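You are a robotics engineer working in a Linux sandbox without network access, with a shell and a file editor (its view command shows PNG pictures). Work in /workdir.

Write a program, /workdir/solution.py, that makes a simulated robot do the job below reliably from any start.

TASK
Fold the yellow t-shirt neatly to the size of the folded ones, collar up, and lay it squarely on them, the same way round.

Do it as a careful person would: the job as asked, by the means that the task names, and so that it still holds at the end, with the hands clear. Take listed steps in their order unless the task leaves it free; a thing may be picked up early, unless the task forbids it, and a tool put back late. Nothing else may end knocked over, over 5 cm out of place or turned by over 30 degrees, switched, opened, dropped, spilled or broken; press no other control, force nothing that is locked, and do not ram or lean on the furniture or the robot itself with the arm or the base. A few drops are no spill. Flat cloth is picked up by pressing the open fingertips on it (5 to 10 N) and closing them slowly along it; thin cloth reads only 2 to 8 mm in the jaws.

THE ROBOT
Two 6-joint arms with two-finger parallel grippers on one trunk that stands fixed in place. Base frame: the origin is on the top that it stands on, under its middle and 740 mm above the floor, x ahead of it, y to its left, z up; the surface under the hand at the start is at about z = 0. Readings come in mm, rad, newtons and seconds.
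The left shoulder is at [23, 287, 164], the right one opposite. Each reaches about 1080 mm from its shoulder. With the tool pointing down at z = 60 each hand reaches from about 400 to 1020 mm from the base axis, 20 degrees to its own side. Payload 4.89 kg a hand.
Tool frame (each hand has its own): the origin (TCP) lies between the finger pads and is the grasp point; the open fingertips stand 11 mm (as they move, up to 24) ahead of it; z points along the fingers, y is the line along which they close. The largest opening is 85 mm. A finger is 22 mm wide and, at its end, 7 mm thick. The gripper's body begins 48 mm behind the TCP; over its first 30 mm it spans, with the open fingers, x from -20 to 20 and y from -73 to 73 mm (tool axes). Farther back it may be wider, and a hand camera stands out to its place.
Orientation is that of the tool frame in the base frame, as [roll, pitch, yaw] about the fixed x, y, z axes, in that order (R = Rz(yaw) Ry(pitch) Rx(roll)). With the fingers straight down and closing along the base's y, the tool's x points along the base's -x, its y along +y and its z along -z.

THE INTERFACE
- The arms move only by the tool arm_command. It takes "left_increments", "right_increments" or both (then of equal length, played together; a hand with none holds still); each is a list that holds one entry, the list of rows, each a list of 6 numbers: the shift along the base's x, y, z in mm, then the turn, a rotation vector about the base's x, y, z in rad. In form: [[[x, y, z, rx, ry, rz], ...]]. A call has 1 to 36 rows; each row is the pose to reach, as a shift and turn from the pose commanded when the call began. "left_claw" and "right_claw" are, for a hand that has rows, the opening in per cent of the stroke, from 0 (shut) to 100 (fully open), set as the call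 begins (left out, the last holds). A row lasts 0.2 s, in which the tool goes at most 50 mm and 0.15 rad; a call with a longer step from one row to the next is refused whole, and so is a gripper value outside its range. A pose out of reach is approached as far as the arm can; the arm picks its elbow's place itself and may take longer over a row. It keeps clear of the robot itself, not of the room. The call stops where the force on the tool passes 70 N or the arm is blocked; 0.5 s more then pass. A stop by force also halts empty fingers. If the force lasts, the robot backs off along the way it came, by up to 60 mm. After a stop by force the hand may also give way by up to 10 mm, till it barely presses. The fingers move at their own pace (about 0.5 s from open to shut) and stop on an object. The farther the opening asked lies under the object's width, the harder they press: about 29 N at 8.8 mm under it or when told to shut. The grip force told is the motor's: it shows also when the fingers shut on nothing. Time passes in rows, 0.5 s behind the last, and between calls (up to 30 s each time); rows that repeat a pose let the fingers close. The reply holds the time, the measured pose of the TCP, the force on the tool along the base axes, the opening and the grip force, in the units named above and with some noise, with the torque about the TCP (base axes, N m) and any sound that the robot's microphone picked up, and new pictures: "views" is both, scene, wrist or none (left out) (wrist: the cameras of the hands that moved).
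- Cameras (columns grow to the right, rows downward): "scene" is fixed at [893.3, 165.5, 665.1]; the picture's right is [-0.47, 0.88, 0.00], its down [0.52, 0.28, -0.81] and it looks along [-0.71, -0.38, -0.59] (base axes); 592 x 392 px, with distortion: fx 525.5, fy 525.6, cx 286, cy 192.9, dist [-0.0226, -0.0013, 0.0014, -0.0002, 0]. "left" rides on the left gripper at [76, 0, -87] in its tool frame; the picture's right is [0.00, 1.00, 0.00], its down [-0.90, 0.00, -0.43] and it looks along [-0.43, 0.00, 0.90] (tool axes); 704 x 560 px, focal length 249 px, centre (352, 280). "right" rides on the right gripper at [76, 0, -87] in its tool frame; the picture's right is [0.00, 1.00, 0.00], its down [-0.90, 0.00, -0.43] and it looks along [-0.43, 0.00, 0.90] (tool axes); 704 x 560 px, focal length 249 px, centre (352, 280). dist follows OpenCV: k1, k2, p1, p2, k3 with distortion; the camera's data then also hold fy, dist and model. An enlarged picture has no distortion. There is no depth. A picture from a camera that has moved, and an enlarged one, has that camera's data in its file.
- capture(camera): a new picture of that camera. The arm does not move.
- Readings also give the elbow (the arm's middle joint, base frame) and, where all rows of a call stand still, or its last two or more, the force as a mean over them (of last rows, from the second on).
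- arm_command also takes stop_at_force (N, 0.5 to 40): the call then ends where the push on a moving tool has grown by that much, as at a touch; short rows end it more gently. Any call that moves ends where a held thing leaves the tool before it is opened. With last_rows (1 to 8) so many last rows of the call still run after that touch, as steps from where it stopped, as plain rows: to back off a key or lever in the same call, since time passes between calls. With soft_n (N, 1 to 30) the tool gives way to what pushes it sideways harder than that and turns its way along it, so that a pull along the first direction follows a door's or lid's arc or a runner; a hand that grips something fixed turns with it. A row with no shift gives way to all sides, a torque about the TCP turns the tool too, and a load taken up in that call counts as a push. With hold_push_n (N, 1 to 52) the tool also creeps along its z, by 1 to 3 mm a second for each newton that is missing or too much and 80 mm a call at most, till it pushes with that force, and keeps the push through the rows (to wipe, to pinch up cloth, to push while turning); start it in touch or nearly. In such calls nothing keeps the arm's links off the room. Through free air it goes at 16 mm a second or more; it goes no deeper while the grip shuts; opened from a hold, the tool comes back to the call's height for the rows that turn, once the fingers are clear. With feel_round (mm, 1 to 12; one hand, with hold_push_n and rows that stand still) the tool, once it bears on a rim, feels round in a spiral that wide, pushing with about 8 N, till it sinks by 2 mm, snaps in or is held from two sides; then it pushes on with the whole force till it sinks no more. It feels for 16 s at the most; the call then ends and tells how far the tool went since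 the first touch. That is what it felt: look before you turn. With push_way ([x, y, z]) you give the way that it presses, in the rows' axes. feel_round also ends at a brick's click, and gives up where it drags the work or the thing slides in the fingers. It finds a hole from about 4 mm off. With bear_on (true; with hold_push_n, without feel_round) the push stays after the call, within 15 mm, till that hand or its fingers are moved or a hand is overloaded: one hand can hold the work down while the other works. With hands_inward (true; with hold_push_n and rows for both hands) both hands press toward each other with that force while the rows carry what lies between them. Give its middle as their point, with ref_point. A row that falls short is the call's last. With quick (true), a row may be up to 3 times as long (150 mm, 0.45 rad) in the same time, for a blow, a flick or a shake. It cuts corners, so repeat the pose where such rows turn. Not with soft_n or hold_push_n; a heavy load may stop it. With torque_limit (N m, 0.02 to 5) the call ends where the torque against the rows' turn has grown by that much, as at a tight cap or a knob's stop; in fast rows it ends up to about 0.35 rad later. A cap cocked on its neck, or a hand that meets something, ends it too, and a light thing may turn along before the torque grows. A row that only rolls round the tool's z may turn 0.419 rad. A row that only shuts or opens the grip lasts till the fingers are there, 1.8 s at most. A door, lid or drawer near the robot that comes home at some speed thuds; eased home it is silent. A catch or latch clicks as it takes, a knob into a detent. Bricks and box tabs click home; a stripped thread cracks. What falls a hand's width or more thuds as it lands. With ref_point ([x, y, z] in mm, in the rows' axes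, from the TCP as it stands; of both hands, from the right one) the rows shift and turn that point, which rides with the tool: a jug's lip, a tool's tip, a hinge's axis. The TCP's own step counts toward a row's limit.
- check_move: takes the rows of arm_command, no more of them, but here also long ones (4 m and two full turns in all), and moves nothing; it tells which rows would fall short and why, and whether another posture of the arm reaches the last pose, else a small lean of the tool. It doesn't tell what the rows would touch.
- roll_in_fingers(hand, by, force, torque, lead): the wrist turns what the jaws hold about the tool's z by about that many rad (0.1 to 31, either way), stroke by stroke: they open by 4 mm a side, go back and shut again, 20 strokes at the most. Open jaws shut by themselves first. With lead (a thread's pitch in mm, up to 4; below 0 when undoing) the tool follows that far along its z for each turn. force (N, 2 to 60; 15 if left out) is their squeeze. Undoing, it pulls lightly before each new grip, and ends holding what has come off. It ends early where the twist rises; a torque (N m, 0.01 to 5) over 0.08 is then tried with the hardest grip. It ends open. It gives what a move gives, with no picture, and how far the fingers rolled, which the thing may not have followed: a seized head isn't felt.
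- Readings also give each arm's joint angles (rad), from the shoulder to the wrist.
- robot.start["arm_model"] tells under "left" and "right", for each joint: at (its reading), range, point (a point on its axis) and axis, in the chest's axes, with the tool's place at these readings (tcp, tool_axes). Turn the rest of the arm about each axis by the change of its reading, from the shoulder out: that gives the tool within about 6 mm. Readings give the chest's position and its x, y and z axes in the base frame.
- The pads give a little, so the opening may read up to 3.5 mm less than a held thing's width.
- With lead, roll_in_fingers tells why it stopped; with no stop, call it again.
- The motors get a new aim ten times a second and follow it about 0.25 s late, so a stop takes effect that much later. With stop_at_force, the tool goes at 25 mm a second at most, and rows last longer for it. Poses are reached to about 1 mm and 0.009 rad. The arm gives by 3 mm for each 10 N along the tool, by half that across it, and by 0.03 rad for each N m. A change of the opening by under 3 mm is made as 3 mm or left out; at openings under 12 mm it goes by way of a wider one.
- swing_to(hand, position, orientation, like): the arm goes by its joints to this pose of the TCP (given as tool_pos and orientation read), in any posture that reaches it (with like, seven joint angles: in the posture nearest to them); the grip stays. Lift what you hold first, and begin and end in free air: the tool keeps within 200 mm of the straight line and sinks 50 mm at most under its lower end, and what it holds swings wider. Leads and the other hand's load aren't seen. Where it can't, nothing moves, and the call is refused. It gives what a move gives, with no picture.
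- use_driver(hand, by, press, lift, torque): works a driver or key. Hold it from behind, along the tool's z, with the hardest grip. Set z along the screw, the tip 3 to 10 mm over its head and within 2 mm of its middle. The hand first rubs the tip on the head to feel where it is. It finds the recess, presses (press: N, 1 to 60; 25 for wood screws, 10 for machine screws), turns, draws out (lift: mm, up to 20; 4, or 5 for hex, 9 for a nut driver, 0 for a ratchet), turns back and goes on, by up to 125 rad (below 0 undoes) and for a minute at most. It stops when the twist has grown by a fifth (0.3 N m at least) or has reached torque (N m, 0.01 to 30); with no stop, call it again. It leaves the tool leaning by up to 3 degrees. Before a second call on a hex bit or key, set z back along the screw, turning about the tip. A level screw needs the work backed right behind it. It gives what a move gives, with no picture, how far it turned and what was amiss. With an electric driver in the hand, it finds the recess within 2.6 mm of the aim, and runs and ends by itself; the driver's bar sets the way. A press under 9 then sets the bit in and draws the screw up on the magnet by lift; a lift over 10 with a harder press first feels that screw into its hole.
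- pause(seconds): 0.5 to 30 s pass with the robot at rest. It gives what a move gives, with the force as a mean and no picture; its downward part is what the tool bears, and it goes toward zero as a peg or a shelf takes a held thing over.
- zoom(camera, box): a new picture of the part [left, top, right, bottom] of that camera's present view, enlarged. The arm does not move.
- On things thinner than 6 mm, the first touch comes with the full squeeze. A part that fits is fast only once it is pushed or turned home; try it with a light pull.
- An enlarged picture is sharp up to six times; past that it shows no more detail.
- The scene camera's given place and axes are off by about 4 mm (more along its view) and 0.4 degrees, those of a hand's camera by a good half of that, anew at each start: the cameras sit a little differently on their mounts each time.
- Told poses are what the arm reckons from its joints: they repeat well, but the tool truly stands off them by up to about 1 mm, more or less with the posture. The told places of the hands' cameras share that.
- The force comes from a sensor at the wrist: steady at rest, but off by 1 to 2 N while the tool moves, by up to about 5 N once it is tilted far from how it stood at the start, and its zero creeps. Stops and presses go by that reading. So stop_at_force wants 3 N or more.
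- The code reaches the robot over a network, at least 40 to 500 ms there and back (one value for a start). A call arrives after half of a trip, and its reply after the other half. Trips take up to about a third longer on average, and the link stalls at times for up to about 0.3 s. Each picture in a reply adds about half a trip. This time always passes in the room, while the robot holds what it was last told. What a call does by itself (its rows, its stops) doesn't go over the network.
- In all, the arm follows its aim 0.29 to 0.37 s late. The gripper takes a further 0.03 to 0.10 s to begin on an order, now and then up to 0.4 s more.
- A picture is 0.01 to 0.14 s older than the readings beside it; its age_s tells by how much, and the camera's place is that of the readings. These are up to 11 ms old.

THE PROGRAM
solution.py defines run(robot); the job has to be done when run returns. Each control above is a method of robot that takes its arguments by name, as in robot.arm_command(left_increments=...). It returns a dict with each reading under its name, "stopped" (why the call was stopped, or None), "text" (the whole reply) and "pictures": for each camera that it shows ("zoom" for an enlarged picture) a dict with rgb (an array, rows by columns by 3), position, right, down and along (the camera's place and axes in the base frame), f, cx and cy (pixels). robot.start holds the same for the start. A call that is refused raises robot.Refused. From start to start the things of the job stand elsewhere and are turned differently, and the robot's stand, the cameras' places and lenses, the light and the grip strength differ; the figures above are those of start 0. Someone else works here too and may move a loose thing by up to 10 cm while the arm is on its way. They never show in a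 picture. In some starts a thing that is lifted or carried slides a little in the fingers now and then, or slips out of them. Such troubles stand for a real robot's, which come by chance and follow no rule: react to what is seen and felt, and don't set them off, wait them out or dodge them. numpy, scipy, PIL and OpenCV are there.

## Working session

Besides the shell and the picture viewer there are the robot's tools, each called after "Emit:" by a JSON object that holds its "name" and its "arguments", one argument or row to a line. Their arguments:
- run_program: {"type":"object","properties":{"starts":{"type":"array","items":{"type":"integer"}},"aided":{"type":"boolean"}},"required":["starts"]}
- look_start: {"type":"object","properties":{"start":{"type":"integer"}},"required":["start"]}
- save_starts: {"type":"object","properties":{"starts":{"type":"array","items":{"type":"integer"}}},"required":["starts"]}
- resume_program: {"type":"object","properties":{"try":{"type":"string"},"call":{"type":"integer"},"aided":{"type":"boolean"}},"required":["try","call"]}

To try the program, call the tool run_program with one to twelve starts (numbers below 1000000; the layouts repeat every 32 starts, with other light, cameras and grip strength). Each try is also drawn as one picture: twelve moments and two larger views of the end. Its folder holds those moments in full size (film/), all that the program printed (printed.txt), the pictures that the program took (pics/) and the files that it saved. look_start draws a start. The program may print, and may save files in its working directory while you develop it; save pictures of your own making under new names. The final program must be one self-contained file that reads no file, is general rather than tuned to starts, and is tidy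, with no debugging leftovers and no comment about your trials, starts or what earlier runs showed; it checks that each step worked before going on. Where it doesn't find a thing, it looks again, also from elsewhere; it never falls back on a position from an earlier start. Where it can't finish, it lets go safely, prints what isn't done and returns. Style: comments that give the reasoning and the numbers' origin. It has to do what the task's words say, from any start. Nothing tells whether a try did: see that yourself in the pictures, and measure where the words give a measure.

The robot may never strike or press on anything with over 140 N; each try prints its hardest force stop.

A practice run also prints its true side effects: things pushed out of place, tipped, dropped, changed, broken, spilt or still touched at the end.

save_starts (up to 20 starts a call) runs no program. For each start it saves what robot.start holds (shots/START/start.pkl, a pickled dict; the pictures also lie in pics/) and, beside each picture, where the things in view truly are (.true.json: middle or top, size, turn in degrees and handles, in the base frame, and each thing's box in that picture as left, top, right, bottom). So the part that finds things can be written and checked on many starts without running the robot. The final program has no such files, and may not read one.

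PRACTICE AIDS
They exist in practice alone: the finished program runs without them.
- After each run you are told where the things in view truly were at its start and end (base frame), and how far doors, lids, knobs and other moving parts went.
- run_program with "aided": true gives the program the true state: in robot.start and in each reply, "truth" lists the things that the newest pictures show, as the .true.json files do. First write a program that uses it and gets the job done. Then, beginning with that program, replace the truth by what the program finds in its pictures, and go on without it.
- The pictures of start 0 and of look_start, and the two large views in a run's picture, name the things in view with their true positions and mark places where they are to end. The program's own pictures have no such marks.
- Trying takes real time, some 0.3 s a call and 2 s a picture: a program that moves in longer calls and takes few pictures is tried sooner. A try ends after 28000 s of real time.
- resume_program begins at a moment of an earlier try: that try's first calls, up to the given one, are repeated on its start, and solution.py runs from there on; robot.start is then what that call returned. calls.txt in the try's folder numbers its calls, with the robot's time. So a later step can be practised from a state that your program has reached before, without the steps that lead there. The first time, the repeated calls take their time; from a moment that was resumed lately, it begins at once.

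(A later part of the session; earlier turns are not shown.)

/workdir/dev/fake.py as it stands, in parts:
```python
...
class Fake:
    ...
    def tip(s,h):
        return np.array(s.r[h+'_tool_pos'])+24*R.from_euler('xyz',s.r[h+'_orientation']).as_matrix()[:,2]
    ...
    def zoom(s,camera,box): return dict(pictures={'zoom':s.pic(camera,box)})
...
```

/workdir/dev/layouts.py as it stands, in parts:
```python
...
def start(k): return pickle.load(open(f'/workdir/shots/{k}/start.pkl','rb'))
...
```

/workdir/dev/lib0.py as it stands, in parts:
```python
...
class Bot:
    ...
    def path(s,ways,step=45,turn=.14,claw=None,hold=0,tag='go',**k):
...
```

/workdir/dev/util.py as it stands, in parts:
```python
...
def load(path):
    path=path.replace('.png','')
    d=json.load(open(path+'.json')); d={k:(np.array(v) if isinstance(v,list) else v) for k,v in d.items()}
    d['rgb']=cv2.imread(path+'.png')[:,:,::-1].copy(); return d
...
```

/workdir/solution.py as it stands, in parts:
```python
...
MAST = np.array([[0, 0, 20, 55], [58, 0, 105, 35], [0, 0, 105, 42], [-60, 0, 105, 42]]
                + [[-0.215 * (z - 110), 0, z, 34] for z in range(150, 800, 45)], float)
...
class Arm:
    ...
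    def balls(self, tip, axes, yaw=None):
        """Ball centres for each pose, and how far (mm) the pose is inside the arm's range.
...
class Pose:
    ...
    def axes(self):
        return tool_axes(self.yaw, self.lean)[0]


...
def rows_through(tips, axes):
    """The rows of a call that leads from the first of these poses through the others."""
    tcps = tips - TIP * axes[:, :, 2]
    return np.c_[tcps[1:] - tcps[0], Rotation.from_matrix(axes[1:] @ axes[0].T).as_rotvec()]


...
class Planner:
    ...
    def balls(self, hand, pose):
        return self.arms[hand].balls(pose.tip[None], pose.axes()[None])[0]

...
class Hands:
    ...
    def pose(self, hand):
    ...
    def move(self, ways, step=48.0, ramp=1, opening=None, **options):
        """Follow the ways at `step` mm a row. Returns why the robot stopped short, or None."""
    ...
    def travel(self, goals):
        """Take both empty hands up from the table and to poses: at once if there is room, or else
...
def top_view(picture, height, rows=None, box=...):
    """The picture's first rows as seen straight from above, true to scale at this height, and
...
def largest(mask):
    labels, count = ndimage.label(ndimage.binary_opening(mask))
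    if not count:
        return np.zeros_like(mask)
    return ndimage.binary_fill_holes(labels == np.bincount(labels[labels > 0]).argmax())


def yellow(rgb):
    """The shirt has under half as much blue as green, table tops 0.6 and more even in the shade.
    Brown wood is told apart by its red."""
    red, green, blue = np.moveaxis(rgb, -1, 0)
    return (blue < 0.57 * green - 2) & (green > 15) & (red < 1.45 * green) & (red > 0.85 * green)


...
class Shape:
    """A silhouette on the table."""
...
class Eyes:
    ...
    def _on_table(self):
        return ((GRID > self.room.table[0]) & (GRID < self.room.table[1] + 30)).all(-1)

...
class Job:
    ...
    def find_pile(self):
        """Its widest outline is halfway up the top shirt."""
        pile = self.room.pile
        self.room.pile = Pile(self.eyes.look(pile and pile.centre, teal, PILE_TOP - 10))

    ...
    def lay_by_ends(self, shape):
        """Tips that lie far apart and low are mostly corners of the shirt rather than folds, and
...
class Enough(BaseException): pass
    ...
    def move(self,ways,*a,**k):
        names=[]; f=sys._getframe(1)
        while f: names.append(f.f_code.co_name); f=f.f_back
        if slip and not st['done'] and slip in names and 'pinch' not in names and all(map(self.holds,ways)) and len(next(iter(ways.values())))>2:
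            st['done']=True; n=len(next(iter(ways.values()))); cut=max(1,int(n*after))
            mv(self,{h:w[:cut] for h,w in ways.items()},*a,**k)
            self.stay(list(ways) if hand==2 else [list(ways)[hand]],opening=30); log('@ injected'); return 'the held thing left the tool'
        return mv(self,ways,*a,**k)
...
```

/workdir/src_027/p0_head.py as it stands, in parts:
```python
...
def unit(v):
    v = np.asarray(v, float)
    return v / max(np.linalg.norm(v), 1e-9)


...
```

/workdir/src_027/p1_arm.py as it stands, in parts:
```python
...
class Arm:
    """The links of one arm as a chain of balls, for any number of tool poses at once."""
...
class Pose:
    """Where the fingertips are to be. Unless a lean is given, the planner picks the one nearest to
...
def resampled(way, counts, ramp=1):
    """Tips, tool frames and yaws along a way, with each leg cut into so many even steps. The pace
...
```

```bash
cd /workdir; for k in 244 259 300 324 360 395 437 466 502 537 574 607; do echo "== $k"; grep '^@ \(strip\|result\|trouble\|slid\|inj\|noroom\|recov\)' runs/028_start$k/log.txt | sed 's/ pile=.*//; s/ cpu=.*//' | cut -c1-230; done; python3 dev/res.py 028:244 028:259 028:300 028:324 028:360 028:395 028:437 028:466 028:502 028:537 028:574
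```

```text
== 244
@ strip length=425.5 widths=[[-86, 85], [-84, 87], [-80, 87], [-79, 80]]
@ result off=[-5, -8, 10, 8] size=[206, 246] u=[[99, 105], [99, 101], [90, 84]] stick=6.9 neck=14.0 misfit=1.4 crease=4.2 print=2828.0 bare=0.0 flaw=None
== 259
@ strip length=420.3 widths=[[-76, 76], [-75, 79], [-78, 82], [-81, 83]]
@ result off=[-12, 5, 8, 10] size=[208, 234] u=[[90, 101], [99, 96], [85, 85]] stick=11.2 neck=2.0 misfit=1.0 crease=3.5 print=2864.0 bare=0.0 flaw=None
== 300
@ strip length=430.0 widths=[[-92, 92], [-89, 87], [-84, 86], [-77, 75]]
@ result off=[4, 25, 4, 15] size=[192, 223] u=[[89, 99], [85, 96], [79, 86]] stick=4.8 neck=-4.0 misfit=1.2 crease=2.7 print=2948.0 bare=2220.0 flaw=the shirt does not lie squarely on the pile
== 324
@ strip length=424.7 widths=[[-75, 75], [-76, 76], [-77, 77], [-76, 78]]
@ result off=[11, -4, 5, 2] size=[183, 237] u=[[81, 100], [83, 92], [78, 80]] stick=10.8 neck=14.0 misfit=1.7 crease=2.5 print=812.0 bare=228.0 flaw=None
== 360
@ strip length=427.2 widths=[[-83, 83], [-81, 80], [-84, 82], [-85, 86]]
@ result off=[-13, 3, -6, -1] size=[196, 224] u=[[106, 87], [102, 85], [89, 78]] stick=6.0 neck=16.0 misfit=1.6 crease=3.5 print=832.0 bare=44.0 flaw=None
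== 395
@ strip length=417.5 widths=[[-79, 77], [-76, 76], [-77, 79], [-80, 81]]
@ result off=[-1, -3, 20, 9] size=[213, 244] u=[[63, 114], [97, 105], [77, 89]] stick=14.4 neck=14.0 misfit=1.2 crease=2.8 print=2860.0 bare=1316.0 flaw=None
== 437
@ strip length=424.0 widths=[[-81, 81], [-82, 84], [-87, 89], [-86, 87]]
@ result off=[-5, 16, 35, 15] size=[231, 230] u=[[70, 131], [98, 117], [91, 101]] stick=16.5 neck=8.0 misfit=1.5 crease=4.1 print=2680.0 bare=2052.0 flaw=the shirt is not the size of the others
@ result off=[-14, 4, 14, 10] size=[219, 237] u=[[104, 105], [106, 97], [99, 84]] stick=15.0 neck=0.0 misfit=2.1 crease=3.4 print=2948.0 bare=32.0 flaw=the shirt is not the size of the others
== 466
@ strip length=426.7 widths=[[-80, 80], [-81, 77], [-86, 78], [-87, 89]]
@ result off=[-5, -3, -2, 14] size=[192, 248] u=[[89, 91], [99, 88], [92, 85]] stick=7.4 neck=-0.0 misfit=1.2 crease=3.0 print=2792.0 bare=0.0 flaw=None
== 502
@ strip length=419.4 widths=[[-80, 79], [-77, 78], [-79, 79], [-72, 74]]
@ result off=[-1, -6, -10, 11] size=[179, 243] u=[[93, 82], [93, 82], [85, 83]] stick=3.3 neck=6.0 misfit=1.3 crease=2.8 print=3008.0 bare=24.0 flaw=None
== 537
@ strip length=423.4 widths=[[-75, 75], [-75, 77], [-76, 80], [-78, 76]]
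@ result off=[8, 11, -8, 6] size=[173, 225] u=[[85, 85], [82, 83], [79, 79]] stick=3.6 neck=0.0 misfit=1.2 crease=2.1 print=3072.0 bare=960.0 flaw=None
== 574
@ strip length=427.5 widths=[[-85, 86], [-85, 82], [-84, 81], [-77, 80]]
@ result off=[-2, 0, -7, 8] size=[187, 237] u=[[96, 88], [96, 86], [90, 84]] stick=3.7 neck=4.0 misfit=1.3 crease=3.1 print=3224.0 bare=0.0 flaw=None
== 607
@ trouble why=a move went wrong: an arm fell short
@ trouble why=a move went wrong: an arm fell short
@ trouble why=a move went wrong: an arm fell short
```

View /workdir/tmp/a.png

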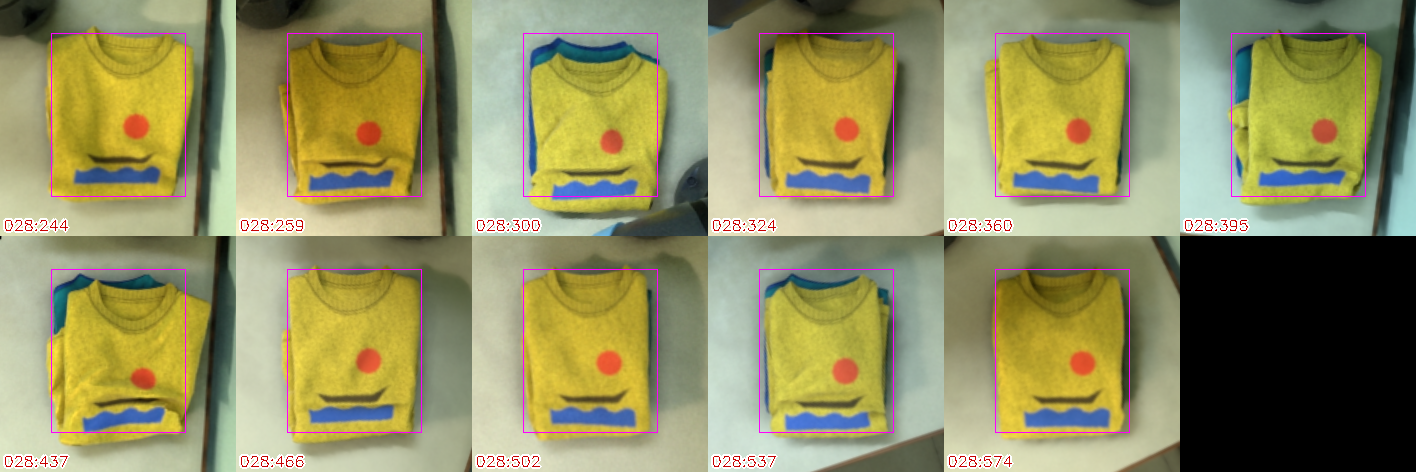

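```bash
cd /workdir; grep '^@' runs/028_start607/log.txt | cut -c1-170; n=$(grep -n '^@ trouble' runs/028_start607/log.txt | head -1 | cut -d: -f1); sed -n "$((n-8)),\$p" runs/028_start607/log.txt | sed 's/real [0-9/]* //' | cut -c1-230 | head -40
```

```text
@ room table=[[-220, -900], [504, 576]] pile=[290, 306] angle=27.1 size=[190, 229] cpu=2
@ goals slide=0 n=15 best=[[21, 105, 270, -70], [44, 135, 287, -271], [46, 315, 236, -179]] cpu=9
@ spread score=224.8 area=34272.0 misfit=237.3 print=0.0 at=[601, 268] angle=45.8 cpu=10
@ tips tips=[[272, -66], [350, 38], [320, 140], [222, 178], [150, 172]] high=[33, 14, 33, 34, 25] pair=(1, 4) cpu=11
@ lay cost=0.6 fold=None angle=90.0 at=[293, -213] cpu=11
@ spread score=462.5 area=113516.0 misfit=1.2 print=0.0 at=[427, 16] angle=222.5 cpu=13
@ lay cost=0.6 fold=0.6 angle=105.0 at=[324, -270] cpu=19
@ spread score=259.4 area=75636.0 misfit=6.3 print=0.0 at=[386, -109] angle=172.3 cpu=19
@ tips tips=[[228, -258], [414, -206], [278, 110], [50, -102]] high=[42, 6, 1, 0] pair=(1, 3) cpu=20
@ lay cost=0.4 fold=None angle=90.0 at=[293, -213] cpu=23
@ spread score=509.9 area=77748.0 misfit=1.3 print=0.0 at=[439, -4] angle=221.0 cpu=23
@ tips tips=[[76, -216], [500, -230], [402, 32], [188, 92]] high=[18, 16, 4, 10] pair=(1, 3) cpu=24
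@ lay cost=0.7 fold=None angle=90.0 at=[293, -213] cpu=24
@ spread score=242.0 area=113912.0 misfit=3.3 print=3092.0 at=[244, -250] angle=91.9 cpu=25
@ tips tips=[[52, -240], [520, -226], [426, 92], [116, 82]] high=[0, 0, 0, 0] pair=(1, 3) cpu=25
@ lay cost=0.7 fold=None angle=90.0 at=[293, -288] cpu=27
@ spread score=425.4 area=109532.0 misfit=1.3 print=2808.0 at=[147, -70] angle=312.1 cpu=28
@ lay cost=0.6 fold=0.9 angle=105.0 at=[324, -295] cpu=30
@ spread score=521.9 area=110780.0 misfit=1.3 print=2820.0 at=[148, -71] angle=312.4 cpu=31
@ tips tips=[[28, -318], [520, -310], [392, -2], [190, -36], [108, -108]] high=[0, 0, 0, 0, 0] pair=(0, 1) cpu=31
@ lay cost=1.9 fold=None angle=75.0 at=[279, -209] cpu=105
@ trouble why=a move went wrong: an arm fell short cpu=107
@ trouble why=a move went wrong: an arm fell short cpu=113
@ trouble why=a move went wrong: an arm fell short cpu=117
@ tips tips=[[28, -318], [520, -310], [392, -2], [190, -36], [108, -108]] high=[0, 0, 0, 0, 0] pair=(0, 1) cpu=31
@ lay cost=1.9 fold=None angle=75.0 at=[279, -209] cpu=105
  #80 arm_ 19r {'claw': 47} t 259.3 | l [384, -14, 124] F[0, 0, 0] o40.0 | r [42, -289, 111] F[1, -2, -3] o40.0 
  #81 arm_ 3r {'claw': 35} t 260.6 | l [385, -15, 64] F[0, 0, 0] o29.4 | r [40, -295, 65] F[0, -1, -1] o30.1 
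  #82 arm_ 7r {} t 262.7 | l [384, -14, 27] F[0, 0, 0] o30.1 | r [40, -296, 28] F[0, -1, -1] o30.1 
  #83 arm_ 1r {'hold_push_n': 7, 'claw': 0} t 268.3 | l [384, -15, 26] F[0, -2, 7] o4.0 | r [40, -297, 27] F[1, 1, 10] o1.9 
  #84 arm_ 36r {} t 269.4 | l [384, -14, 45] F[0, 0, 0] o3.7 | r [38, -298, 40] F[0, 0, -3] o1.9 
  #85 arm_ 2r {} t 270.4 | l [384, -14, 45] F[0, 0, 0] o3.7 | r [38, -298, 40] F[0, -1, -3] o1.9 
@ trouble why=a move went wrong: an arm fell short cpu=107
  #86 arm_ 9r {} t 271.3 | l [391, -4, 77] F[-1, 0, 0] o3.7 | r [38, -298, 40] F[1, 0, -3] o1.9 
  #87 arm_ 1r {'claw': 47} t 272.6 | l [391, -3, 78] F[0, 0, 0] o39.7 | r [38, -298, 40] F[0, -1, -2] o40.0 
  #88 arm_ 24r {'claw': 47} t 278.6 | l [391, -3, 90] F[0, 0, -1] o40.0 | r [38, -298, 40] F[0, -1, -2] o40.0 
@ trouble why=a move went wrong: an arm fell short cpu=113
  #89 arm_ 1r {'claw': 47} t 279.5 | l [391, -3, 90] F[0, 0, 0] o40.0 | r [38, -298, 40] F[0, -1, -3] o40.0 
  #90 arm_ 24r {'claw': 47} t 285.2 | l [391, -3, 103] F[0, 0, 0] o40.0 | r [38, -298, 40] F[0, -1, -2] o40.0 
@ trouble why=a move went wrong: an arm fell short cpu=117
  #91 arm_ 1r {'claw': 47} t 286.1 | l [391, -3, 103] F[0, 0, 0] o40.0 | r [38, -298, 40] F[0, -1, -2] o40.0 
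  #92 arm_ 22r {'claw': 47} t 291.7 | l [391, -3, 127] F[0, 0, -1] o40.0 | r [38, -298, 40] F[0, -1, -2] o40.0 
```

View /workdir/runs/028_start607/film.png

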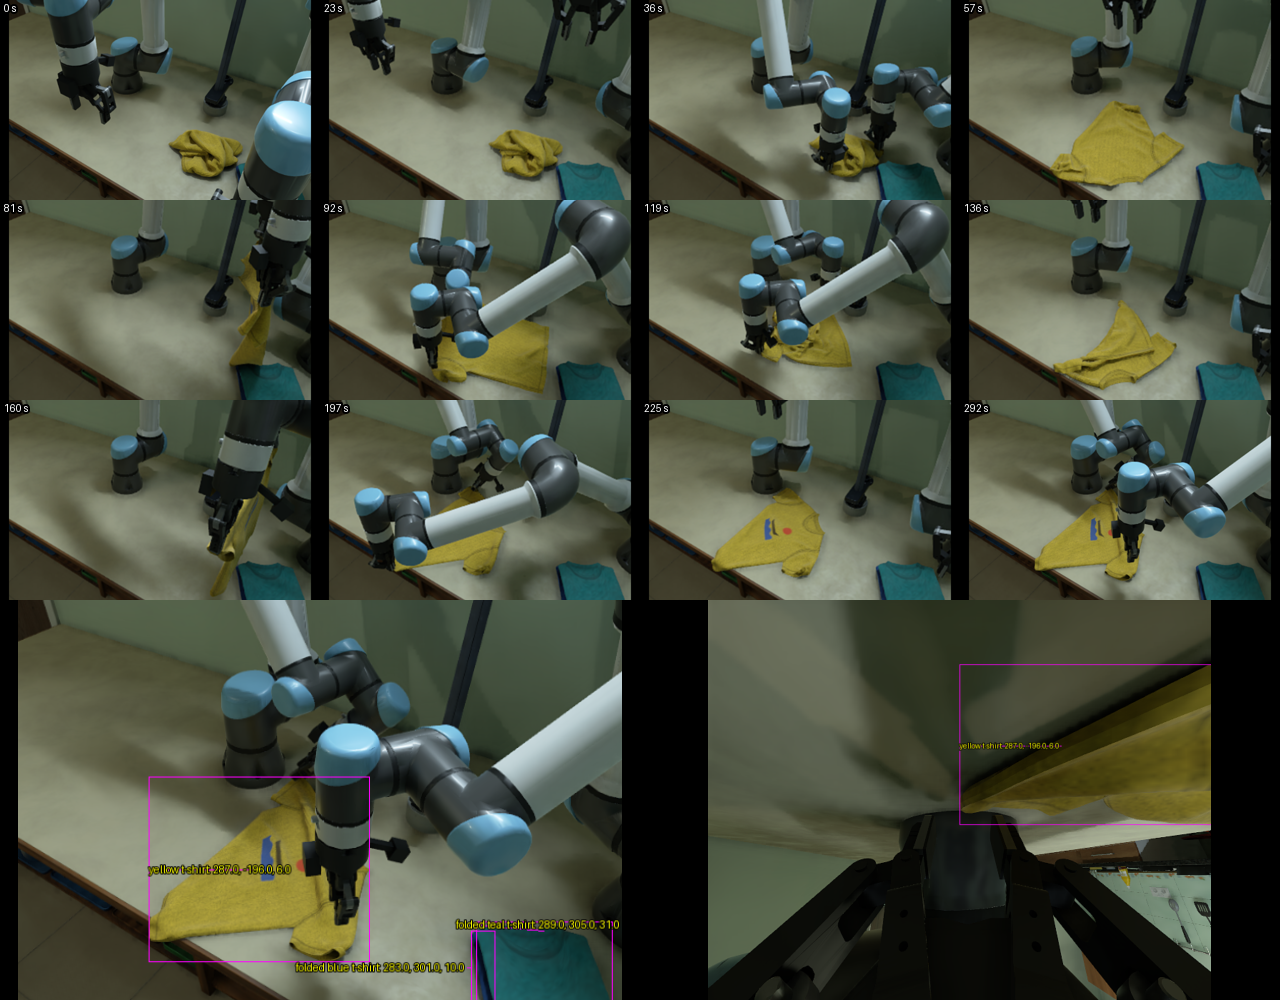

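```bash
cd /workdir; ls runs/028_start607; sed -n '/^@ lay cost=0.6 fold=0.6/,/^@ tips/p;/^@ lay cost=0.6 fold=0.9/,/^@ tips/p' runs/028_start607/log.txt | sed 's/real [0-9/]* //' | cut -c1-230; sed -n '80,87p' runs/028_start607/calls.txt | cut -c1-420
```

```text
calls.txt
film
film.png
log.txt
pics
printed.txt
solution.py
@ lay cost=0.6 fold=0.6 angle=105.0 at=[324, -270] cpu=19
  #25 arm_ 11r {'claw': 47} t 66.9 | l [282, 78, 99] F[1, 0, 0] o40.3 | r [484, -127, 101] F[0, 0, 0] o40.0 
  #26 arm_ 2r {'claw': 35} t 67.9 | l [281, 78, 41] F[0, 0, 0] o30.4 | r [484, -127, 39] F[0, 0, 0] o30.1 
  #27 arm_ 3r {} t 69.2 | l [282, 78, 26] F[0, 0, 0] o30.4 | r [484, -126, 28] F[0, 0, 1] o30.1 
  #28 arm_ 1r {'hold_push_n': 7, 'claw': 0} t 74.9 | l [283, 77, 26] F[2, 0, 5] o4.3 | r [485, -127, 27] F[-1, 0, 8] o3.1 
  #29 arm_ 26r {} t 80.8 | l [346, 203, 403] F[0, 0, -1] o3.7 | r [74, 129, 402] F[1, -1, 0] o2.5 
  #30 arm_ 3r {'stop_at_force': 3} t 82.2 | l [358, 206, 402] F[-2, -1, -1] o4.0 | r [63, 125, 401] F[3, 0, 0] o2.5 stopped in row 3 (right hand): the force on the tool changed by as much as was asked; the commanded pose now lies 
  #31 arm_ 17r {} t 86.4 | l [456, -178, 35] F[-1, 0, 0] o4.0 | r [174, -250, 31] F[2, -1, -1] o2.5 
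  #32 arm_ 1r {'claw': 31} t 92.1 | l [456, -178, 35] F[0, 0, 0] o26.0 | r [175, -250, 31] F[1, -2, 2] o26.4 
  #33 arm_ 22r {'claw': 47} t 97.2 | l [450, 341, 354] F[0, 0, 0] o40.0 | r [332, -50, 523] F[0, 0, -1] o40.3 
  #34 zoom 0r {'camera': 'right'} t None 
@ spread score=259.4 area=75636.0 misfit=6.3 print=0.0 at=[386, -109] angle=172.3 cpu=19
  #35 arm_ 5r {'claw': 47} t 99.4 | l [450, 340, 354] F[0, 0, 0] o40.0 | r [308, -169, 524] F[0, 0, 0] o40.3 
  #36 zoom 0r {'camera': 'right'} t None 
  #37 arm_ 5r {'claw': 47} t 101.2 | l [450, 339, 354] F[0, 0, 0] o40.0 | r [309, -8, 524] F[0, -1, 0] o40.3 
  #38 zoom 0r {'camera': 'right'} t None 
@ tips tips=[[228, -258], [414, -206], [278, 110], [50, -102]] high=[42, 6, 1, 0] pair=(1, 3) cpu=20
@ lay cost=0.6 fold=0.9 angle=105.0 at=[324, -295] cpu=30
  #73 arm_ 25r {'claw': 47} t 211.8 | l [300, -26, 100] F[0, 0, 0] o40.0 | r [68, -211, 98] F[0, 1, 0] o39.7 
  #74 arm_ 2r {'claw': 35} t 212.8 | l [301, -26, 40] F[0, 0, 0] o30.1 | r [65, -211, 42] F[0, 0, -1] o29.4 
  #75 arm_ 3r {} t 214.1 | l [300, -26, 27] F[0, 0, 0] o30.1 | r [65, -210, 28] F[0, 0, -1] o29.4 
  #76 arm_ 1r {'hold_push_n': 7, 'claw': 0} t 215.6 | l [300, -27, 26] F[0, 0, 7] o2.8 | r [66, -210, 26] F[-2, 1, 6] o0.0 
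  #77 arm_ 1r {'claw': 35} t 217.7 | l [300, -27, 27] F[0, 0, 0] o30.1 | r [66, -210, 26] F[0, 0, -1] o30.1 
  #78 arm_ 31r {'claw': 47} t 224.8 | l [449, 341, 351] F[0, 0, 0] o40.0 | r [339, -163, 522] F[0, 0, 0] o40.0 
  #79 zoom 0r {'camera': 'right'} t None 
@ spread score=521.9 area=110780.0 misfit=1.3 print=2820.0 at=[148, -71] angle=312.4 cpu=31
@ tips tips=[[28, -318], [520, -310], [392, -2], [190, -36], [108, -108]] high=[0, 0, 0, 0, 0] pair=(0, 1) cpu=31
80 259.3 s arm_command
81 260.6 s arm_command
82 262.7 s arm_command
83 268.3 s arm_command
84 269.4 s arm_command
85 270.4 s arm_command
86 271.3 s arm_command
87 272.6 s arm_command
```

```bash
cd /workdir; python3 dev/stage.py 028 607 'spread:*' half=330 w=260 cols=7
```

```text
(no output)
```

View /workdir/tmp/a.png

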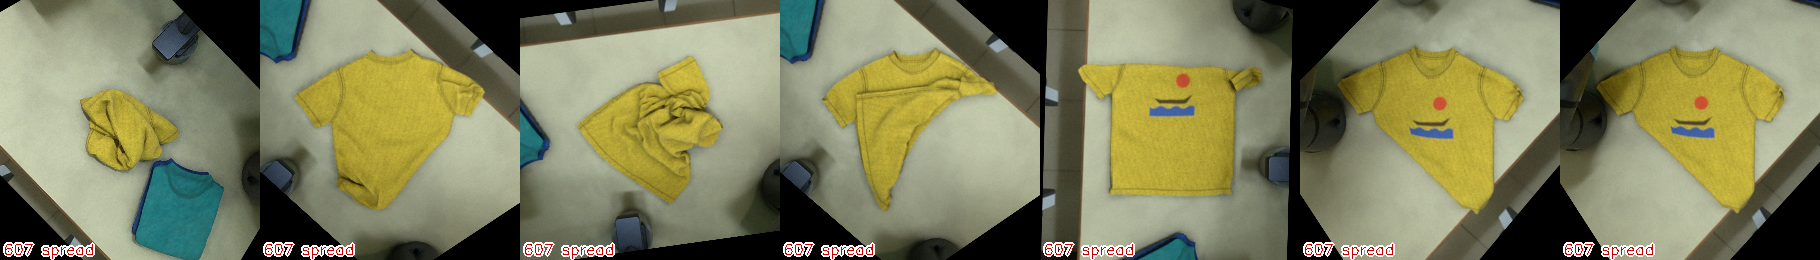

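```bash
cd /workdir; cat > dev/stuck.py <<'E'
import sys,os,time; sys.path.insert(0,'/workdir/dev')
import numpy as np,glob
from fake import Fake
from util import load
os.chdir('/workdir/tmp'); g={}; exec(compile(open('/workdir/solution.py').read(),'solution.py','exec'),g); globals().update({k:v for k,v in g.items() if not k.startswith('_')})
f=Fake(31,g); J=Job(f); J.find_pile(); J.goals=[1]
rgb,seen=top_view(load(sorted(glob.glob('/workdir/runs/028_start607/pics/*zoom.png'))[-1]),4); sh=Shape(largest(yellow(rgb)&seen&J.eyes._on_table()),rgb)
class Stop(Exception): pass
def pinch(plan,*a,**k):
    global P; P=plan; raise Stop
J.pinch=pinch
try: J.lay_by_ends(sh)
except Stop: pass
import pickle; print(P.cost,P.gap,P.given)
A=J.planner.arms['right']
for i,p in enumerate(P.ways['right'][:9]):
    c,room=A.balls(p.tip[None],p.axes()[None],p.yaw); c=c[0]
    D=np.linalg.norm(c[:,None]-c[None],axis=2)-A.RADII[:,None]-A.RADII[None]
    out=[]
    for a,b in (('camera','base'),('camera','shoulder'),('jaws','base'),('tool','shoulder'),('tool','upper'),('camera','upper'),('wrist2','upper'),('wrist1','upper'),('wrist1','shoulder'),('wrist2','shoulder'),('tool','fore'),('camera','fore')):
        out.append(f"{a[:3]}{a[-1]}-{b[:3]} {D[np.ix_(A.NAMES==a,A.NAMES==b)].min():.0f}")
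    M=(np.linalg.norm(c[:,None]-MAST[None,:,:3],axis=2)-A.RADII[:,None]-MAST[:,3]).min(1)
    print(np.round(p.tip),round(np.degrees(p.yaw)),np.degrees(p.lean).round(),round(room[0]),A.NAMES[M.argmin()],round(M.min()),*out)
E
OMP_NUM_THREADS=1 python3 dev/stuck.py; ls runs/028_start607/film | tail -4; grep -h 'fell short\|stopped in' runs/0*/log.txt 2>/dev/null | grep -v 'as much as was asked' | sed 's/.*stopped/stopped/; s/row [0-9]*/row/' | cut -c1-130 | sort | uniq -c | sort -rn | head
```

```text
1.8860380203710512 7.960661158654332 [0, 1, 2, 3, 5, 13, 14, 17, 20, 21]
[  41. -311.  100.] -84 [-62.   0.] 29 tool 16 cama-bas 150 cama-sho 147 jaws-bas 85 tool-sho 93 tool-upp 121 cama-upp 186 wri2-upp 168 wri1-upp 174 wri1-sho 197 wri2-sho 198 tool-for 92 cama-for 198
[  41. -311.  100.] -84 [-62.   0.] 29 tool 16 cama-bas 150 cama-sho 147 jaws-bas 85 tool-sho 93 tool-upp 121 cama-upp 186 wri2-upp 168 wri1-upp 174 wri1-sho 197 wri2-sho 198 tool-for 92 cama-for 198
[  41. -311.   46.] -84 [-40.  -4.] 59 tool 64 cama-bas 145 cama-sho 139 jaws-bas 65 tool-sho 61 tool-upp 112 cama-upp 191 wri2-upp 98 wri1-upp 106 wri1-sho 113 wri2-sho 111 tool-for 96 cama-for 209
[  41. -311.    9.] -84 [-40.  -4.] 59 tool 63 cama-bas 146 cama-sho 154 jaws-bas 67 tool-sho 70 tool-upp 124 cama-upp 207 wri2-upp 77 wri1-upp 86 wri1-sho 91 wri2-sho 86 tool-for 96 cama-for 212
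[  41. -311.   66.] -67 [-43. -25.] 31 tool 53 cama-bas 148 cama-sho 151 jaws-bas 68 tool-sho 82 tool-upp 127 cama-upp 203 wri2-upp 123 wri1-upp 133 wri1-sho 145 wri2-sho 143 tool-for 92 cama-for 196
[  41. -311.  130.] -49 [-54. -31.] 83 tool 31 cama-bas 145 cama-sho 136 jaws-bas 86 tool-sho 99 tool-upp 128 cama-upp 176 wri2-upp 175 wri1-upp 181 wri1-sho 206 wri2-sho 207 tool-for 87 cama-for 189
[ 108. -312.  161.] -34 [-62.   0.] 187 tool 82 cama-bas 146 cama-sho 100 jaws-bas 109 tool-sho 112 tool-upp 135 cama-upp 125 wri2-upp 190 wri1-upp 197 wri1-sho 229 wri2-sho 227 tool-for 83 cama-for 177
[ 185. -299.  192.] -18 [-50.   0.] 189 wrist1 168 cama-bas 177 cama-sho 128 jaws-bas 159 tool-sho 159 tool-upp 180 cama-upp 139 wri2-upp 204 wri1-upp 212 wri1-sho 252 wri2-sho 252 tool-for 81 cama-for 150
[ 266. -271.  224.] -2 [-40.   0.] 222 shoulder 202 cama-bas 238 cama-sho 191 jaws-bas 239 tool-sho 233 tool-upp 245 cama-upp 192 wri2-upp 230 wri1-upp 242 wri1-sho 299 wri2-sho 296 tool-for 85 cama-for 124
08_160s.png
09_197s.png
10_225s.png
11_292s.png
      7 stopped in row (left hand): the held thing left the tool; the commanded pose is now the measured one
      6 stopped in row (left hand): the arm was blocked (arm near the robot's body); the commanded pose is now the m
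      2 stopped in row (left hand): the arm was blocked (arm near the other arm); the commanded pose is now the measured one
      2 stopped in row (left hand): the arm was blocked (arm near the other arm); the commanded (4, 'jaws', 'wrist1')
      1 stopped in row (right hand): the held thing left the tool; the commanded pose is now the measured one
      1 stopped in row (right hand): the force on the tool passed its limit at 70 N (the readings are from after th
      1 stopped in row (left hand): the held thing left the tool; the commanded pose is now the measured one cpu=92
      1 stopped in row (left hand): the held thing left the tool; the commanded pose is now the measured one cpu=20
      1 stopped in row (left hand): the held thing left the tool; the commanded pose is now the measured one cpu=101
      1 stopped in row (left hand): the held thing left the tool; the commanded pose is now the measured one cpu=10
```

```bash
cd /workdir; python3 - <<'E'
import pickle,numpy as np
s=pickle.load(open('shots/31/start.pkl','rb'))
for h in('left','right'):
    m=s['arm_model'][h]; print(h,{k:np.round(v,2).tolist() for k,v in m.items() if k in('at','range')}); print(np.round(m['axis'],1).tolist()); print(np.round(m['point']).tolist()); print(s[h+'_joint angles'])
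print(s.keys())
E
cat runs/028_start607/printed.txt | tail -3; grep -l 'fell short' runs/*/log.txt | head
```

```text
left {'at': [-0.08, 0.06, 0.0, 1.47, 1.53, 1.57, -0.08], 'range': [[-2.97, 2.97], [-1.66, 1.95], [0.0, 0.0], [0.03, 2.86], [-1.15, 4.76], [-2.97, 2.97], [-3.05, 3.05]]}
[[0.0, 0.0, -1.0], [-0.1, 1.0, 0.0], [0.0, 0.0, 0.0], [-0.1, 1.0, 0.0], [0.1, -1.0, 0.0], [1.0, 0.1, -0.0], [0.0, -0.0, 1.0]]
[[60.0, 420.0, 0.0], [71.0, 282.0, 0.0], [71.0, 282.0, 0.0], [87.0, 415.0, 424.0], [477.0, 447.0, 441.0], [488.0, 321.0, 441.0], [587.0, 329.0, 340.0]]
[-0.082, 0.063, 0.0, 1.466, 1.529, 1.571, -0.08]
right {'at': [0.05, 0.2, 0.0, 1.52, 1.72, 1.57, 0.05], 'range': [[-2.97, 2.97], [-1.66, 1.95], [0.0, 0.0], [0.03, 2.86], [-1.15, 4.76], [-2.97, 2.97], [-3.05, 3.05]]}
[[0.0, 0.0, 1.0], [-0.0, 1.0, 0.0], [0.0, 0.0, 0.0], [-0.0, 1.0, 0.0], [0.0, -1.0, 0.0], [-1.0, -0.0, 0.0], [-0.0, -0.0, -1.0]]
[[60.0, -420.0, 0.0], [53.0, -282.0, 0.0], [53.0, -282.0, 0.0], [145.0, -409.0, 416.0], [532.0, -390.0, 358.0], [526.0, -263.0, 358.0], [626.0, -258.0, 258.0]]
[0.049, 0.202, 0.0, 1.517, 1.719, 1.571, 0.047]
dict_keys(['stopped', 'text', 'time_s', 'left_tool_pos', 'left_orientation', 'left_force', 'left_torque', 'left_opening', 'left_grip_force', 'left_joint angles', 'left_elbow', 'right_tool_pos', 'right_orientation', 'right_force', 'right_torque', 'right_opening', 'right_grip_force', 'right_joint angles', 'right_elbow', 'chest position', 'chest axes', 'pictures', 'arm_model'])
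Not done: a move went wrong: an arm fell short
Not done: a move went wrong: an arm fell short
runs/021_start0/log.txt
runs/025_start7/log.txt
runs/028_start607/log.txt
```

```bash
cd /workdir; cat > dev/ik.py <<'E'
import pickle,numpy as np
from scipy.spatial.transform import Rotation as R
from scipy.optimize import least_squares
exec(open('src/p0_head.py').read()+open('src/p1_arm.py').read())
s=pickle.load(open('shots/31/start.pkl','rb')); m=s['arm_model']['right']; chest=np.array(s['chest position'])
def fk(q):
    p=np.array(m['tcp'],float); A=np.array(m['tool_axes'],float).T
    for i in range(6,-1,-1):
        if i==2: continue
        Q=R.from_rotvec(unit(m['axis'][i])*(q[i]-m['at'][i])).as_matrix(); p=m['point'][i]+Q@(p-m['point'][i]); A=Q@A
    return p+chest,A
q=np.array(m['at'],float); print(fk(q)[1].round(2))
way=[Pose((450,-340,330),0,(0,0)),Pose((266,-271,224),np.radians(-2),np.radians((-40,0))),Pose((108,-312,161),np.radians(-34),np.radians((-62,0)))]+[Pose(t,np.radians(y),np.radians(l)) for t,y,l in [((41,-311,130),-49,(-54,-31)),((41,-311,66),-67,(-43,-25)),((41,-311,9),-84,(-40,-4)),((41,-311,46),-84,(-40,-4)),((41,-311,100),-84,(-62,0))]]
tips,axes,yaws=resampled(way,[4]*(len(way)-1)); A0=Arm('right',s)
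for i,(t,A,y) in enumerate(zip(tips,axes,yaws)):
    def res(x):
        p,B=fk(x); return np.r_[p-(t-24*A[:,2]),300*R.from_matrix(B@A.T).as_rotvec(),x[2]]
    r=least_squares(res,q); q=r.x
    if i>=8: print(t.round(),q.round(2),round(r.cost,1),A0.balls(t[None],A[None],y)[1].round())
E
python3 dev/ik.py; grep -B3 -m1 'fell short' runs/021_start0/log.txt runs/025_start7/log.txt | cut -c1-250
```

```text
[[-1. -0. -0.]
 [-0.  1. -0.]
 [ 0. -0. -1.]]
[ 108. -312.  161.] [ 1.03 -0.15 -0.    2.29  1.13  2.04  1.89] 0.0 [187.]
[  91. -312.  153.] [ 1.16 -0.18  0.    2.32  1.17  2.03  2.07] 0.0 [178.]
[  74. -312.  146.] [ 1.29 -0.18 -0.    2.35  1.19  2.03  2.26] 0.0 [174.]
[  58. -311.  138.] [ 1.43 -0.16 -0.    2.36  1.21  2.03  2.47] 0.0 [149.]
[  41. -311.  130.] [ 1.58 -0.1  -0.    2.35  1.23  2.02  2.69] 0.0 [83.]
[  41. -311.  114.] [ 1.56 -0.12  0.    2.39  1.31  2.01  2.74] 0.0 [69.]
[  41. -311.   98.] [ 1.55 -0.14  0.    2.43  1.39  2.01  2.78] 0.0 [56.]
[  41. -311.   82.] [ 1.54 -0.15  0.    2.47  1.47  2.    2.83] 0.0 [42.]
[  41. -311.   66.] [ 1.53 -0.17  0.    2.52  1.56  2.    2.87] 0.0 [28.]
[  41. -311.   52.] [ 1.45 -0.17  0.    2.55  1.63  1.96  2.85] 0.0 [35.]
[  41. -311.   38.] [ 1.37 -0.18 -0.    2.58  1.7   1.93  2.83] 0.0 [42.]
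[  41. -311.   23.] [ 1.29 -0.17  0.    2.62  1.77  1.9   2.8 ] 0.0 [50.]
[  41. -311.    9.] [ 1.2  -0.17 -0.    2.65  1.84  1.86  2.77] 0.0 [59.]
[  41. -311.   18.] [ 1.2  -0.2   0.    2.64  1.79  1.86  2.77] 0.0 [59.]
[  41. -311.   28.] [ 1.2  -0.24 -0.    2.63  1.74  1.86  2.77] 0.0 [59.]
[  41. -311.   37.] [ 1.2  -0.27  0.    2.61  1.7   1.86  2.77] 0.0 [59.]
[  41. -311.   46.] [ 1.2  -0.3   0.    2.6   1.65  1.86  2.77] 0.0 [59.]
[  41. -311.   60.] [ 1.21 -0.22  0.    2.53  1.56  1.87  2.8 ] 0.0 [51.]
[  41. -311.   73.] [ 1.22 -0.15 -0.    2.48  1.47  1.87  2.82] 0.0 [43.]
[  41. -311.   86.] [ 1.22 -0.09  0.    2.43  1.38  1.87  2.85] 0.0 [36.]
[  41. -311.  100.] [ 1.23 -0.02 -0.    2.38  1.3   1.87  2.87] 0.0 [29.]
runs/021_start0/log.txt-  #78 arm_ 3r {} real 19/2162 t 219.7 | l [183, 291, 91] F[0, 4, 0] o26.5 | r [226, 181, 91] F[-1, 1, 1] o26.5 
runs/021_start0/log.txt-  #79 arm_ 10r {} real 24/2187 t 222.9 | l [399, 423, 241] F[0, 4, 0] o26.5 | r [437, 312, 240] F[-2, 1, 1] o26.5 
runs/021_start0/log.txt-  #80 arm_ 24r {'claw': 47} real 3/2190 t 225.1 | l [385, 422, 247] F[-1, 1, -1] o40.6 | r [446, 320, 247] F[0, 0, 0] o40.6 
runs/021_start0/log.txt:@ trouble why=a move went wrong: an arm fell short cpu=20
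--
runs/025_start7/log.txt-    ~~~~~~~~~~~~~~~~~^^^^^^^^^^^^^^^^^^^^^^^^^^^^^^^^^^^^^^^^^^^^^
runs/025_start7/log.txt-  File "solution.py", line 499, in travel
runs/025_start7/log.txt-    raise Trouble(f"a move went wrong: {stopped}")
runs/025_start7/log.txt:<run_path>.Trouble: a move went wrong: an arm fell short
```

```bash
cd /workdir; cat > dev/t_stuck.py <<'E'

def run(robot):
    J=Job(robot); H=J.hands; r=np.radians
    P=lambda t,y,l: Pose(t,r(y),r(l))
    H.travel({'left':Pose((384,-14,200),0),'right':P((41,-311,100),-84,(-62,0))})
    print(H.move({'right':[P((41,-311,46),-84,(-40,-4)),P((41,-311,9),-84,(-40,-4))]},opening=30))
    print(H.reply['right_joint angles'],H.reply['right_tool_pos'])
    def chk(name,way,n=4):
        rows=rows_through(*resampled([H.pose('right')]+way,[n]*len(way))[:2])
        print(name,robot.check_move(right_increments=[rows.tolist()])['text'][:420])
    chk('up',[P((41,-311,80),-84,(-40,-4))])
    chk('plan',[P((41,-311,66),-67,(-43,-25)),P((41,-311,130),-49,(-54,-31))])
    print(H.move({'right':[P((41,-311,66),-67,(-43,-25)),P((41,-311,130),-49,(-54,-31))]})); print(H.reply['text'][:900])
    chk('up',[P((41,-311,80),-84,(-40,-4))])
    chk('back',[P((41,-311,9),-84,(-40,-4))])
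E
cat src/p*.py dev/t_stuck.py | grep -v 'note(' > solution.py
```

```text
(no output)
```

Emit:
{"name": "run_program", "arguments": {
  "starts": [607],
  "aided": true
}}

```text
start 607: the program ran to its end; ended at 15 s after 7 calls; force stops 0; side effects: none; picture: runs/029_start607/film.png
truly, at the start (base frame, mm): yellow t-shirt middle [240.0, 70.0, 26.0], its own corners (two of the hem, then the upper outer ends) [[223.0, 78.0, 1.0], [255.0, 19.0, 1.0], [275.0, -18.0, 5.0], [177.0, 147.0, 1.0]], the middle of its top edge [236.0, -45.0, 1.0], 24% lying open; folded teal t-shirt middle [289.0, 305.0, 31.0], turned 117.0 degrees; folded blue t-shirt middle [283.0, 301.0, 10.0], turned 115.0 degrees
truly, at the end (base frame, mm): yellow t-shirt middle [240.0, 70.0, 26.0], its own corners (two of the hem, then the upper outer ends) [[223.0, 78.0, 1.0], [255.0, 19.0, 1.0], [275.0, -18.0, 5.0], [177.0, 147.0, 1.0]], the middle of its top edge [236.0, -45.0, 1.0], 24% lying open; folded teal t-shirt middle [289.0, 305.0, 31.0], turned 117.0 degrees; folded blue t-shirt middle [283.0, 301.0, 10.0], turned 115.0 degrees
None
[0.824, -0.016, 0.0, 2.594, 1.714, 1.754, 2.375] [53.1, -295.1, 27.3]
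up every row is in reach
plan right hand would fall short: row 3, 4, 5, 6, 7, 8 (row 3: the arm would meet the robot's body; short by 10.0 mm and 0.14 rad; another posture of the arm reaches the last pose)
None
time_s: 14.6
left_tool_pos: [384.1, -14.3, 224.2]
left_orientation: [3.141, 0.0, 3.141]
left_force: [0.5, 0.5, 0.2]
left_torque: [-0.07, 0.09, 0.0]
left_opening: 40.0
left_grip_force: 0.0
left_joint angles: [0.679, 0.122, 0.0, 1.759, 1.881, 1.571, 0.681]
left_elbow: [96.2, 382.1, 586.2]
right_tool_pos: [38.3, -289.5, 137.8]
right_orientation: [-2.257, 0.714, 2.639]
right_force: [0.8, -2.4, -3.0]
right_torque: [-0.17, 0.13, -0.18]
right_opening: 29.4
right_grip_force: 0.1
right_joint angles: [1.227, -0.089, 0.0, 2.34, 1.204, 1.862, 2.25]
right_elbow: [41.0, -453.1, 587.1]
right joints allow a turn about the tool's z of: [0.698, -5.236]
chest position: [0.1, 0.0, 164.1]
chest axes: [[1.0, 0.0, 0.0], [0.0, 1.0, 0.0], [0.0, 0.0, 1.0]]
up every row is in reach
back every row is in reach
```

```bash
cd /workdir; for k in 300 437 395 537 502 244; do echo "== $k"; awk '/^@ package/{if(!p)print; p=1} p&&/^@ plan/{pl=$0} /^@ landing/{print pl; f=1} f&&/^  #/{print} /^@ result/{exit}' runs/028_start$k/log.txt | sed 's/real [0-9/]* //; s/ cpu=.*//; s/F\[[^]]*\] //g' | cut -c1-170 | head -7; done; python3 dev/stage.py 028 300,437,395,537 strip,package:0 half=250 w=300 ar=60 cols=8
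```

```text
== 300
@ package ends=[219, 218] length=207.0 u=[[-90, 90], [-89, 89], [-87, 87]]
@ plan gap=10.0 cost=1.7 yaw=[[-91, -100], [89, 80]] end=[[133, -161, 142], [108, -303, 142]] lean=[[-62, 0], [-54, 31]]
  #98 arm_ 27r {} t 331.5 | l [184, -164, 288] o8.0 | r [178, -307, 279] o7.2 
  #99 arm_ 8r {} t 334.0 | l [184, -164, 288] o8.0 | r [178, -307, 279] o7.2 
  #100 arm_ 5r {'quick': True} t 335.9 | l [259, -172, 199] o8.0 | r [246, -314, 197] o7.2 
  #101 arm_ 11r {} t 339.0 | l [147, -146, 79] o8.0 | r [132, -288, 80] o7.2 
  #102 arm_ 1r {'claw': 42} t 340.8 | l [147, -146, 79] o36.0 | r [131, -288, 80] o36.0 
== 437
@ package ends=[221, 220] length=214.4 u=[[-88, 88], [-96, 94], [-91, 94]]
@ plan gap=16.8 cost=1.1 yaw=[[-168, -84], [12, 96]] end=[[414, 472, 142], [429, 318, 142]] lean=[[32, 0], [24, 0]]
  #70 arm_ 36r {} t 233.4 | l [371, 430, 291] o6.8 | r [362, 279, 291] o7.2 
  #71 arm_ 2r {} t 234.6 | l [368, 448, 291] o6.8 | r [367, 296, 291] o7.2 
  #72 arm_ 8r {} t 237.0 | l [368, 448, 291] o6.8 | r [367, 296, 291] o7.2 
  #73 arm_ 5r {'quick': True} t 238.8 | l [293, 441, 202] o6.8 | r [294, 288, 203] o6.8 
  #74 arm_ 10r {} t 241.6 | l [408, 457, 83] o6.8 | r [422, 306, 86] o6.8 
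== 395
@ package ends=[228, 227] length=222.2 u=[[-83, 85], [-83, 89], [-83, 83]]
@ plan gap=17.6 cost=0.7 yaw=[[-2, -82], [178, 98]] end=[[401, 522, 142], [419, 387, 142]] lean=[[32, 0], [32, 0]]
  #70 arm_ 32r {} t 229.0 | l [350, 498, 301] o6.0 | r [368, 362, 300] o6.5 
  #71 arm_ 8r {} t 231.6 | l [350, 498, 300] o6.0 | r [368, 362, 300] o6.5 
  #72 arm_ 5r {'quick': True} t 233.6 | l [277, 485, 209] o6.0 | r [295, 351, 209] o6.5 
  #73 arm_ 9r {} t 236.4 | l [395, 507, 82] o6.0 | r [413, 372, 83] o6.8 
  #74 arm_ 1r {'claw': 42} t 238.0 | l [395, 508, 82] o35.9 | r [413, 372, 83] o36.9 
== 537
@ package ends=[211, 215] length=207.1 u=[[-77, 81], [-78, 86], [-77, 87]]
@ plan gap=14.3 cost=0.9 yaw=[[2, 72], [2, 72]] end=[[452, 318, 142], [411, 190, 142]] lean=[[5, 17], [16, 0]]
  #70 arm_ 36r {} t 181.8 | l [409, 326, 287] o7.6 | r [366, 191, 287] o6.3 
  #71 arm_ 8r {} t 184.1 | l [409, 326, 287] o7.6 | r [366, 191, 287] o6.3 
  #72 arm_ 5r {'quick': True} t 185.9 | l [338, 348, 198] o7.6 | r [295, 214, 198] o6.3 
  #73 arm_ 9r {} t 188.4 | l [453, 318, 84] o7.6 | r [402, 186, 85] o6.3 
  #74 arm_ 1r {'claw': 42} t 189.5 | l [453, 318, 84] o36.3 | r [402, 186, 85] o36.3 
== 502
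@ package ends=[227, 231] length=219.5 u=[[-82, 81], [-80, 84], [-80, 86]]
@ plan gap=17.5 cost=0.3 yaw=[[-2, -86], [178, 94]] end=[[417, 416, 142], [426, 279, 142]] lean=[[-1, 17], [-1, 17]]
  #70 arm_ 30r {} t 199.5 | l [369, 407, 300] o6.7 | r [378, 270, 299] o7.3 
  #71 arm_ 8r {} t 202.0 | l [369, 407, 300] o6.7 | r [378, 270, 299] o7.3 
  #72 arm_ 5r {'quick': True} t 203.9 | l [294, 402, 211] o6.7 | r [304, 265, 212] o7.3 
  #73 arm_ 9r {} t 206.6 | l [417, 415, 84] o6.7 | r [426, 279, 84] o7.3 
  #74 arm_ 1r {'claw': 42} t 207.8 | l [417, 415, 84] o36.1 | r [426, 279, 83] o36.1 
== 244
@ package ends=[222, 224] length=219.0 u=[[-89, 84], [-87, 87], [-83, 92]]
@ plan gap=6.2 cost=2.0 yaw=[[13, -88], [13, -88]] end=[[348, 669, 142], [353, 535, 142]] lean=[[32, 0], [43, 25]]
  #72 arm_ 36r {} t 261.2 | l [214, 412, 296] o6.5 | r [317, 320, 294] o6.5 
  #73 arm_ 16r {} t 265.1 | l [297, 649, 296] o6.5 | r [307, 508, 287] o6.5 
  #74 arm_ 8r {} t 267.4 | l [296, 649, 297] o6.5 | r [307, 508, 287] o6.5 
  #75 arm_ 7r {'quick': True} t 269.7 | l [224, 647, 209] o6.5 | r [233, 505, 199] o6.0 
  #76 arm_ 10r {} t 272.4 | l [334, 655, 85] o6.5 | r [350, 516, 76] o6.0 
```

View /workdir/tmp/a.png

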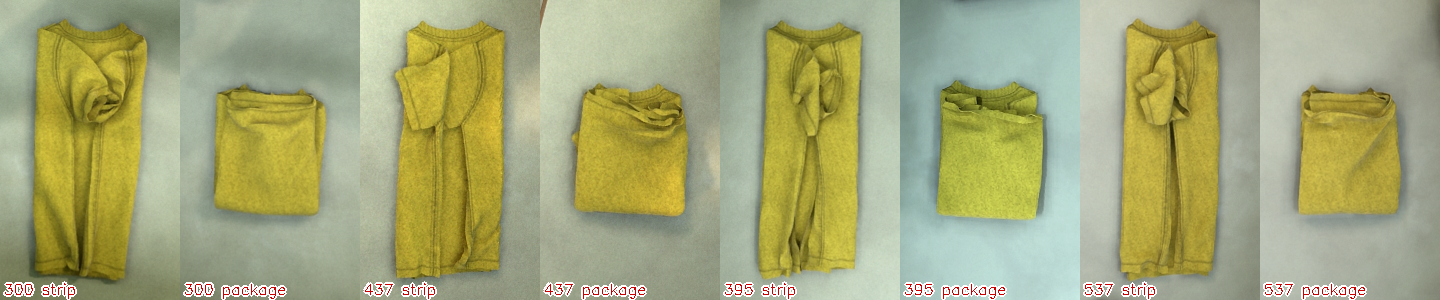

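```bash
cd /workdir; awk '/^@ (spread|side|neck|noplan|package|strip)/{print} /^@ result/{exit}' runs/028_start437/log.txt | cut -c1-120;  awk '/^@ (spread|noplan|package)/{print} /^@ result/{exit}' runs/028_start300/log.txt | cut -c1-120; python3 dev/stage.py 028 437,300 spread:2,neck:0,neck:1,strip half=270 w=360 ar=90 cols=4
```

```text
@ spread score=224.0 area=34668.0 misfit=237.3 print=0.0 at=[680, 132] angle=33.8 cpu=16
@ spread score=530.6 area=121640.0 misfit=0.9 print=0.0 at=[434, 48] angle=239.0 cpu=23
@ spread score=406.0 area=136040.0 misfit=1.0 print=0.0 at=[382, -257] angle=104.5 cpu=93
@ side side=1 spots=[[221, 106], [131, 404]] cpu=96
@ neck misfit=1.0 shift=[4, 3] cpu=96
@ side side=1 spots=[] cpu=96
@ side side=-1 spots=[[157, 77], [136, 406]] cpu=96
@ neck misfit=0.8 shift=[-6, 2] cpu=97
@ side side=-1 spots=[] cpu=97
@ strip length=424.0 widths=[[-81, 81], [-82, 84], [-87, 89], [-86, 87]] cpu=97
@ package ends=[221, 220] length=214.4 u=[[-88, 88], [-96, 94], [-91, 94]] cpu=98
@ spread score=224.7 area=34200.0 misfit=237.6 print=0.0 at=[-148, -167] angle=230.6 cpu=20
@ spread score=301.1 area=116944.0 misfit=8.2 print=0.0 at=[296, 231] angle=303.3 cpu=29
@ spread score=296.1 area=117232.0 misfit=3.3 print=0.0 at=[348, 240] angle=281.9 cpu=31
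@ spread score=298.5 area=124340.0 misfit=3.6 print=0.0 at=[386, 267] angle=266.5 cpu=335
@ spread score=381.5 area=136180.0 misfit=3.2 print=0.0 at=[244, -100] angle=46.0 cpu=336
@ spread score=265.5 area=140052.0 misfit=1.9 print=0.0 at=[198, 58] angle=2.5 cpu=380
@ package ends=[219, 218] length=207.0 u=[[-90, 90], [-89, 89], [-87, 87]] cpu=387
```

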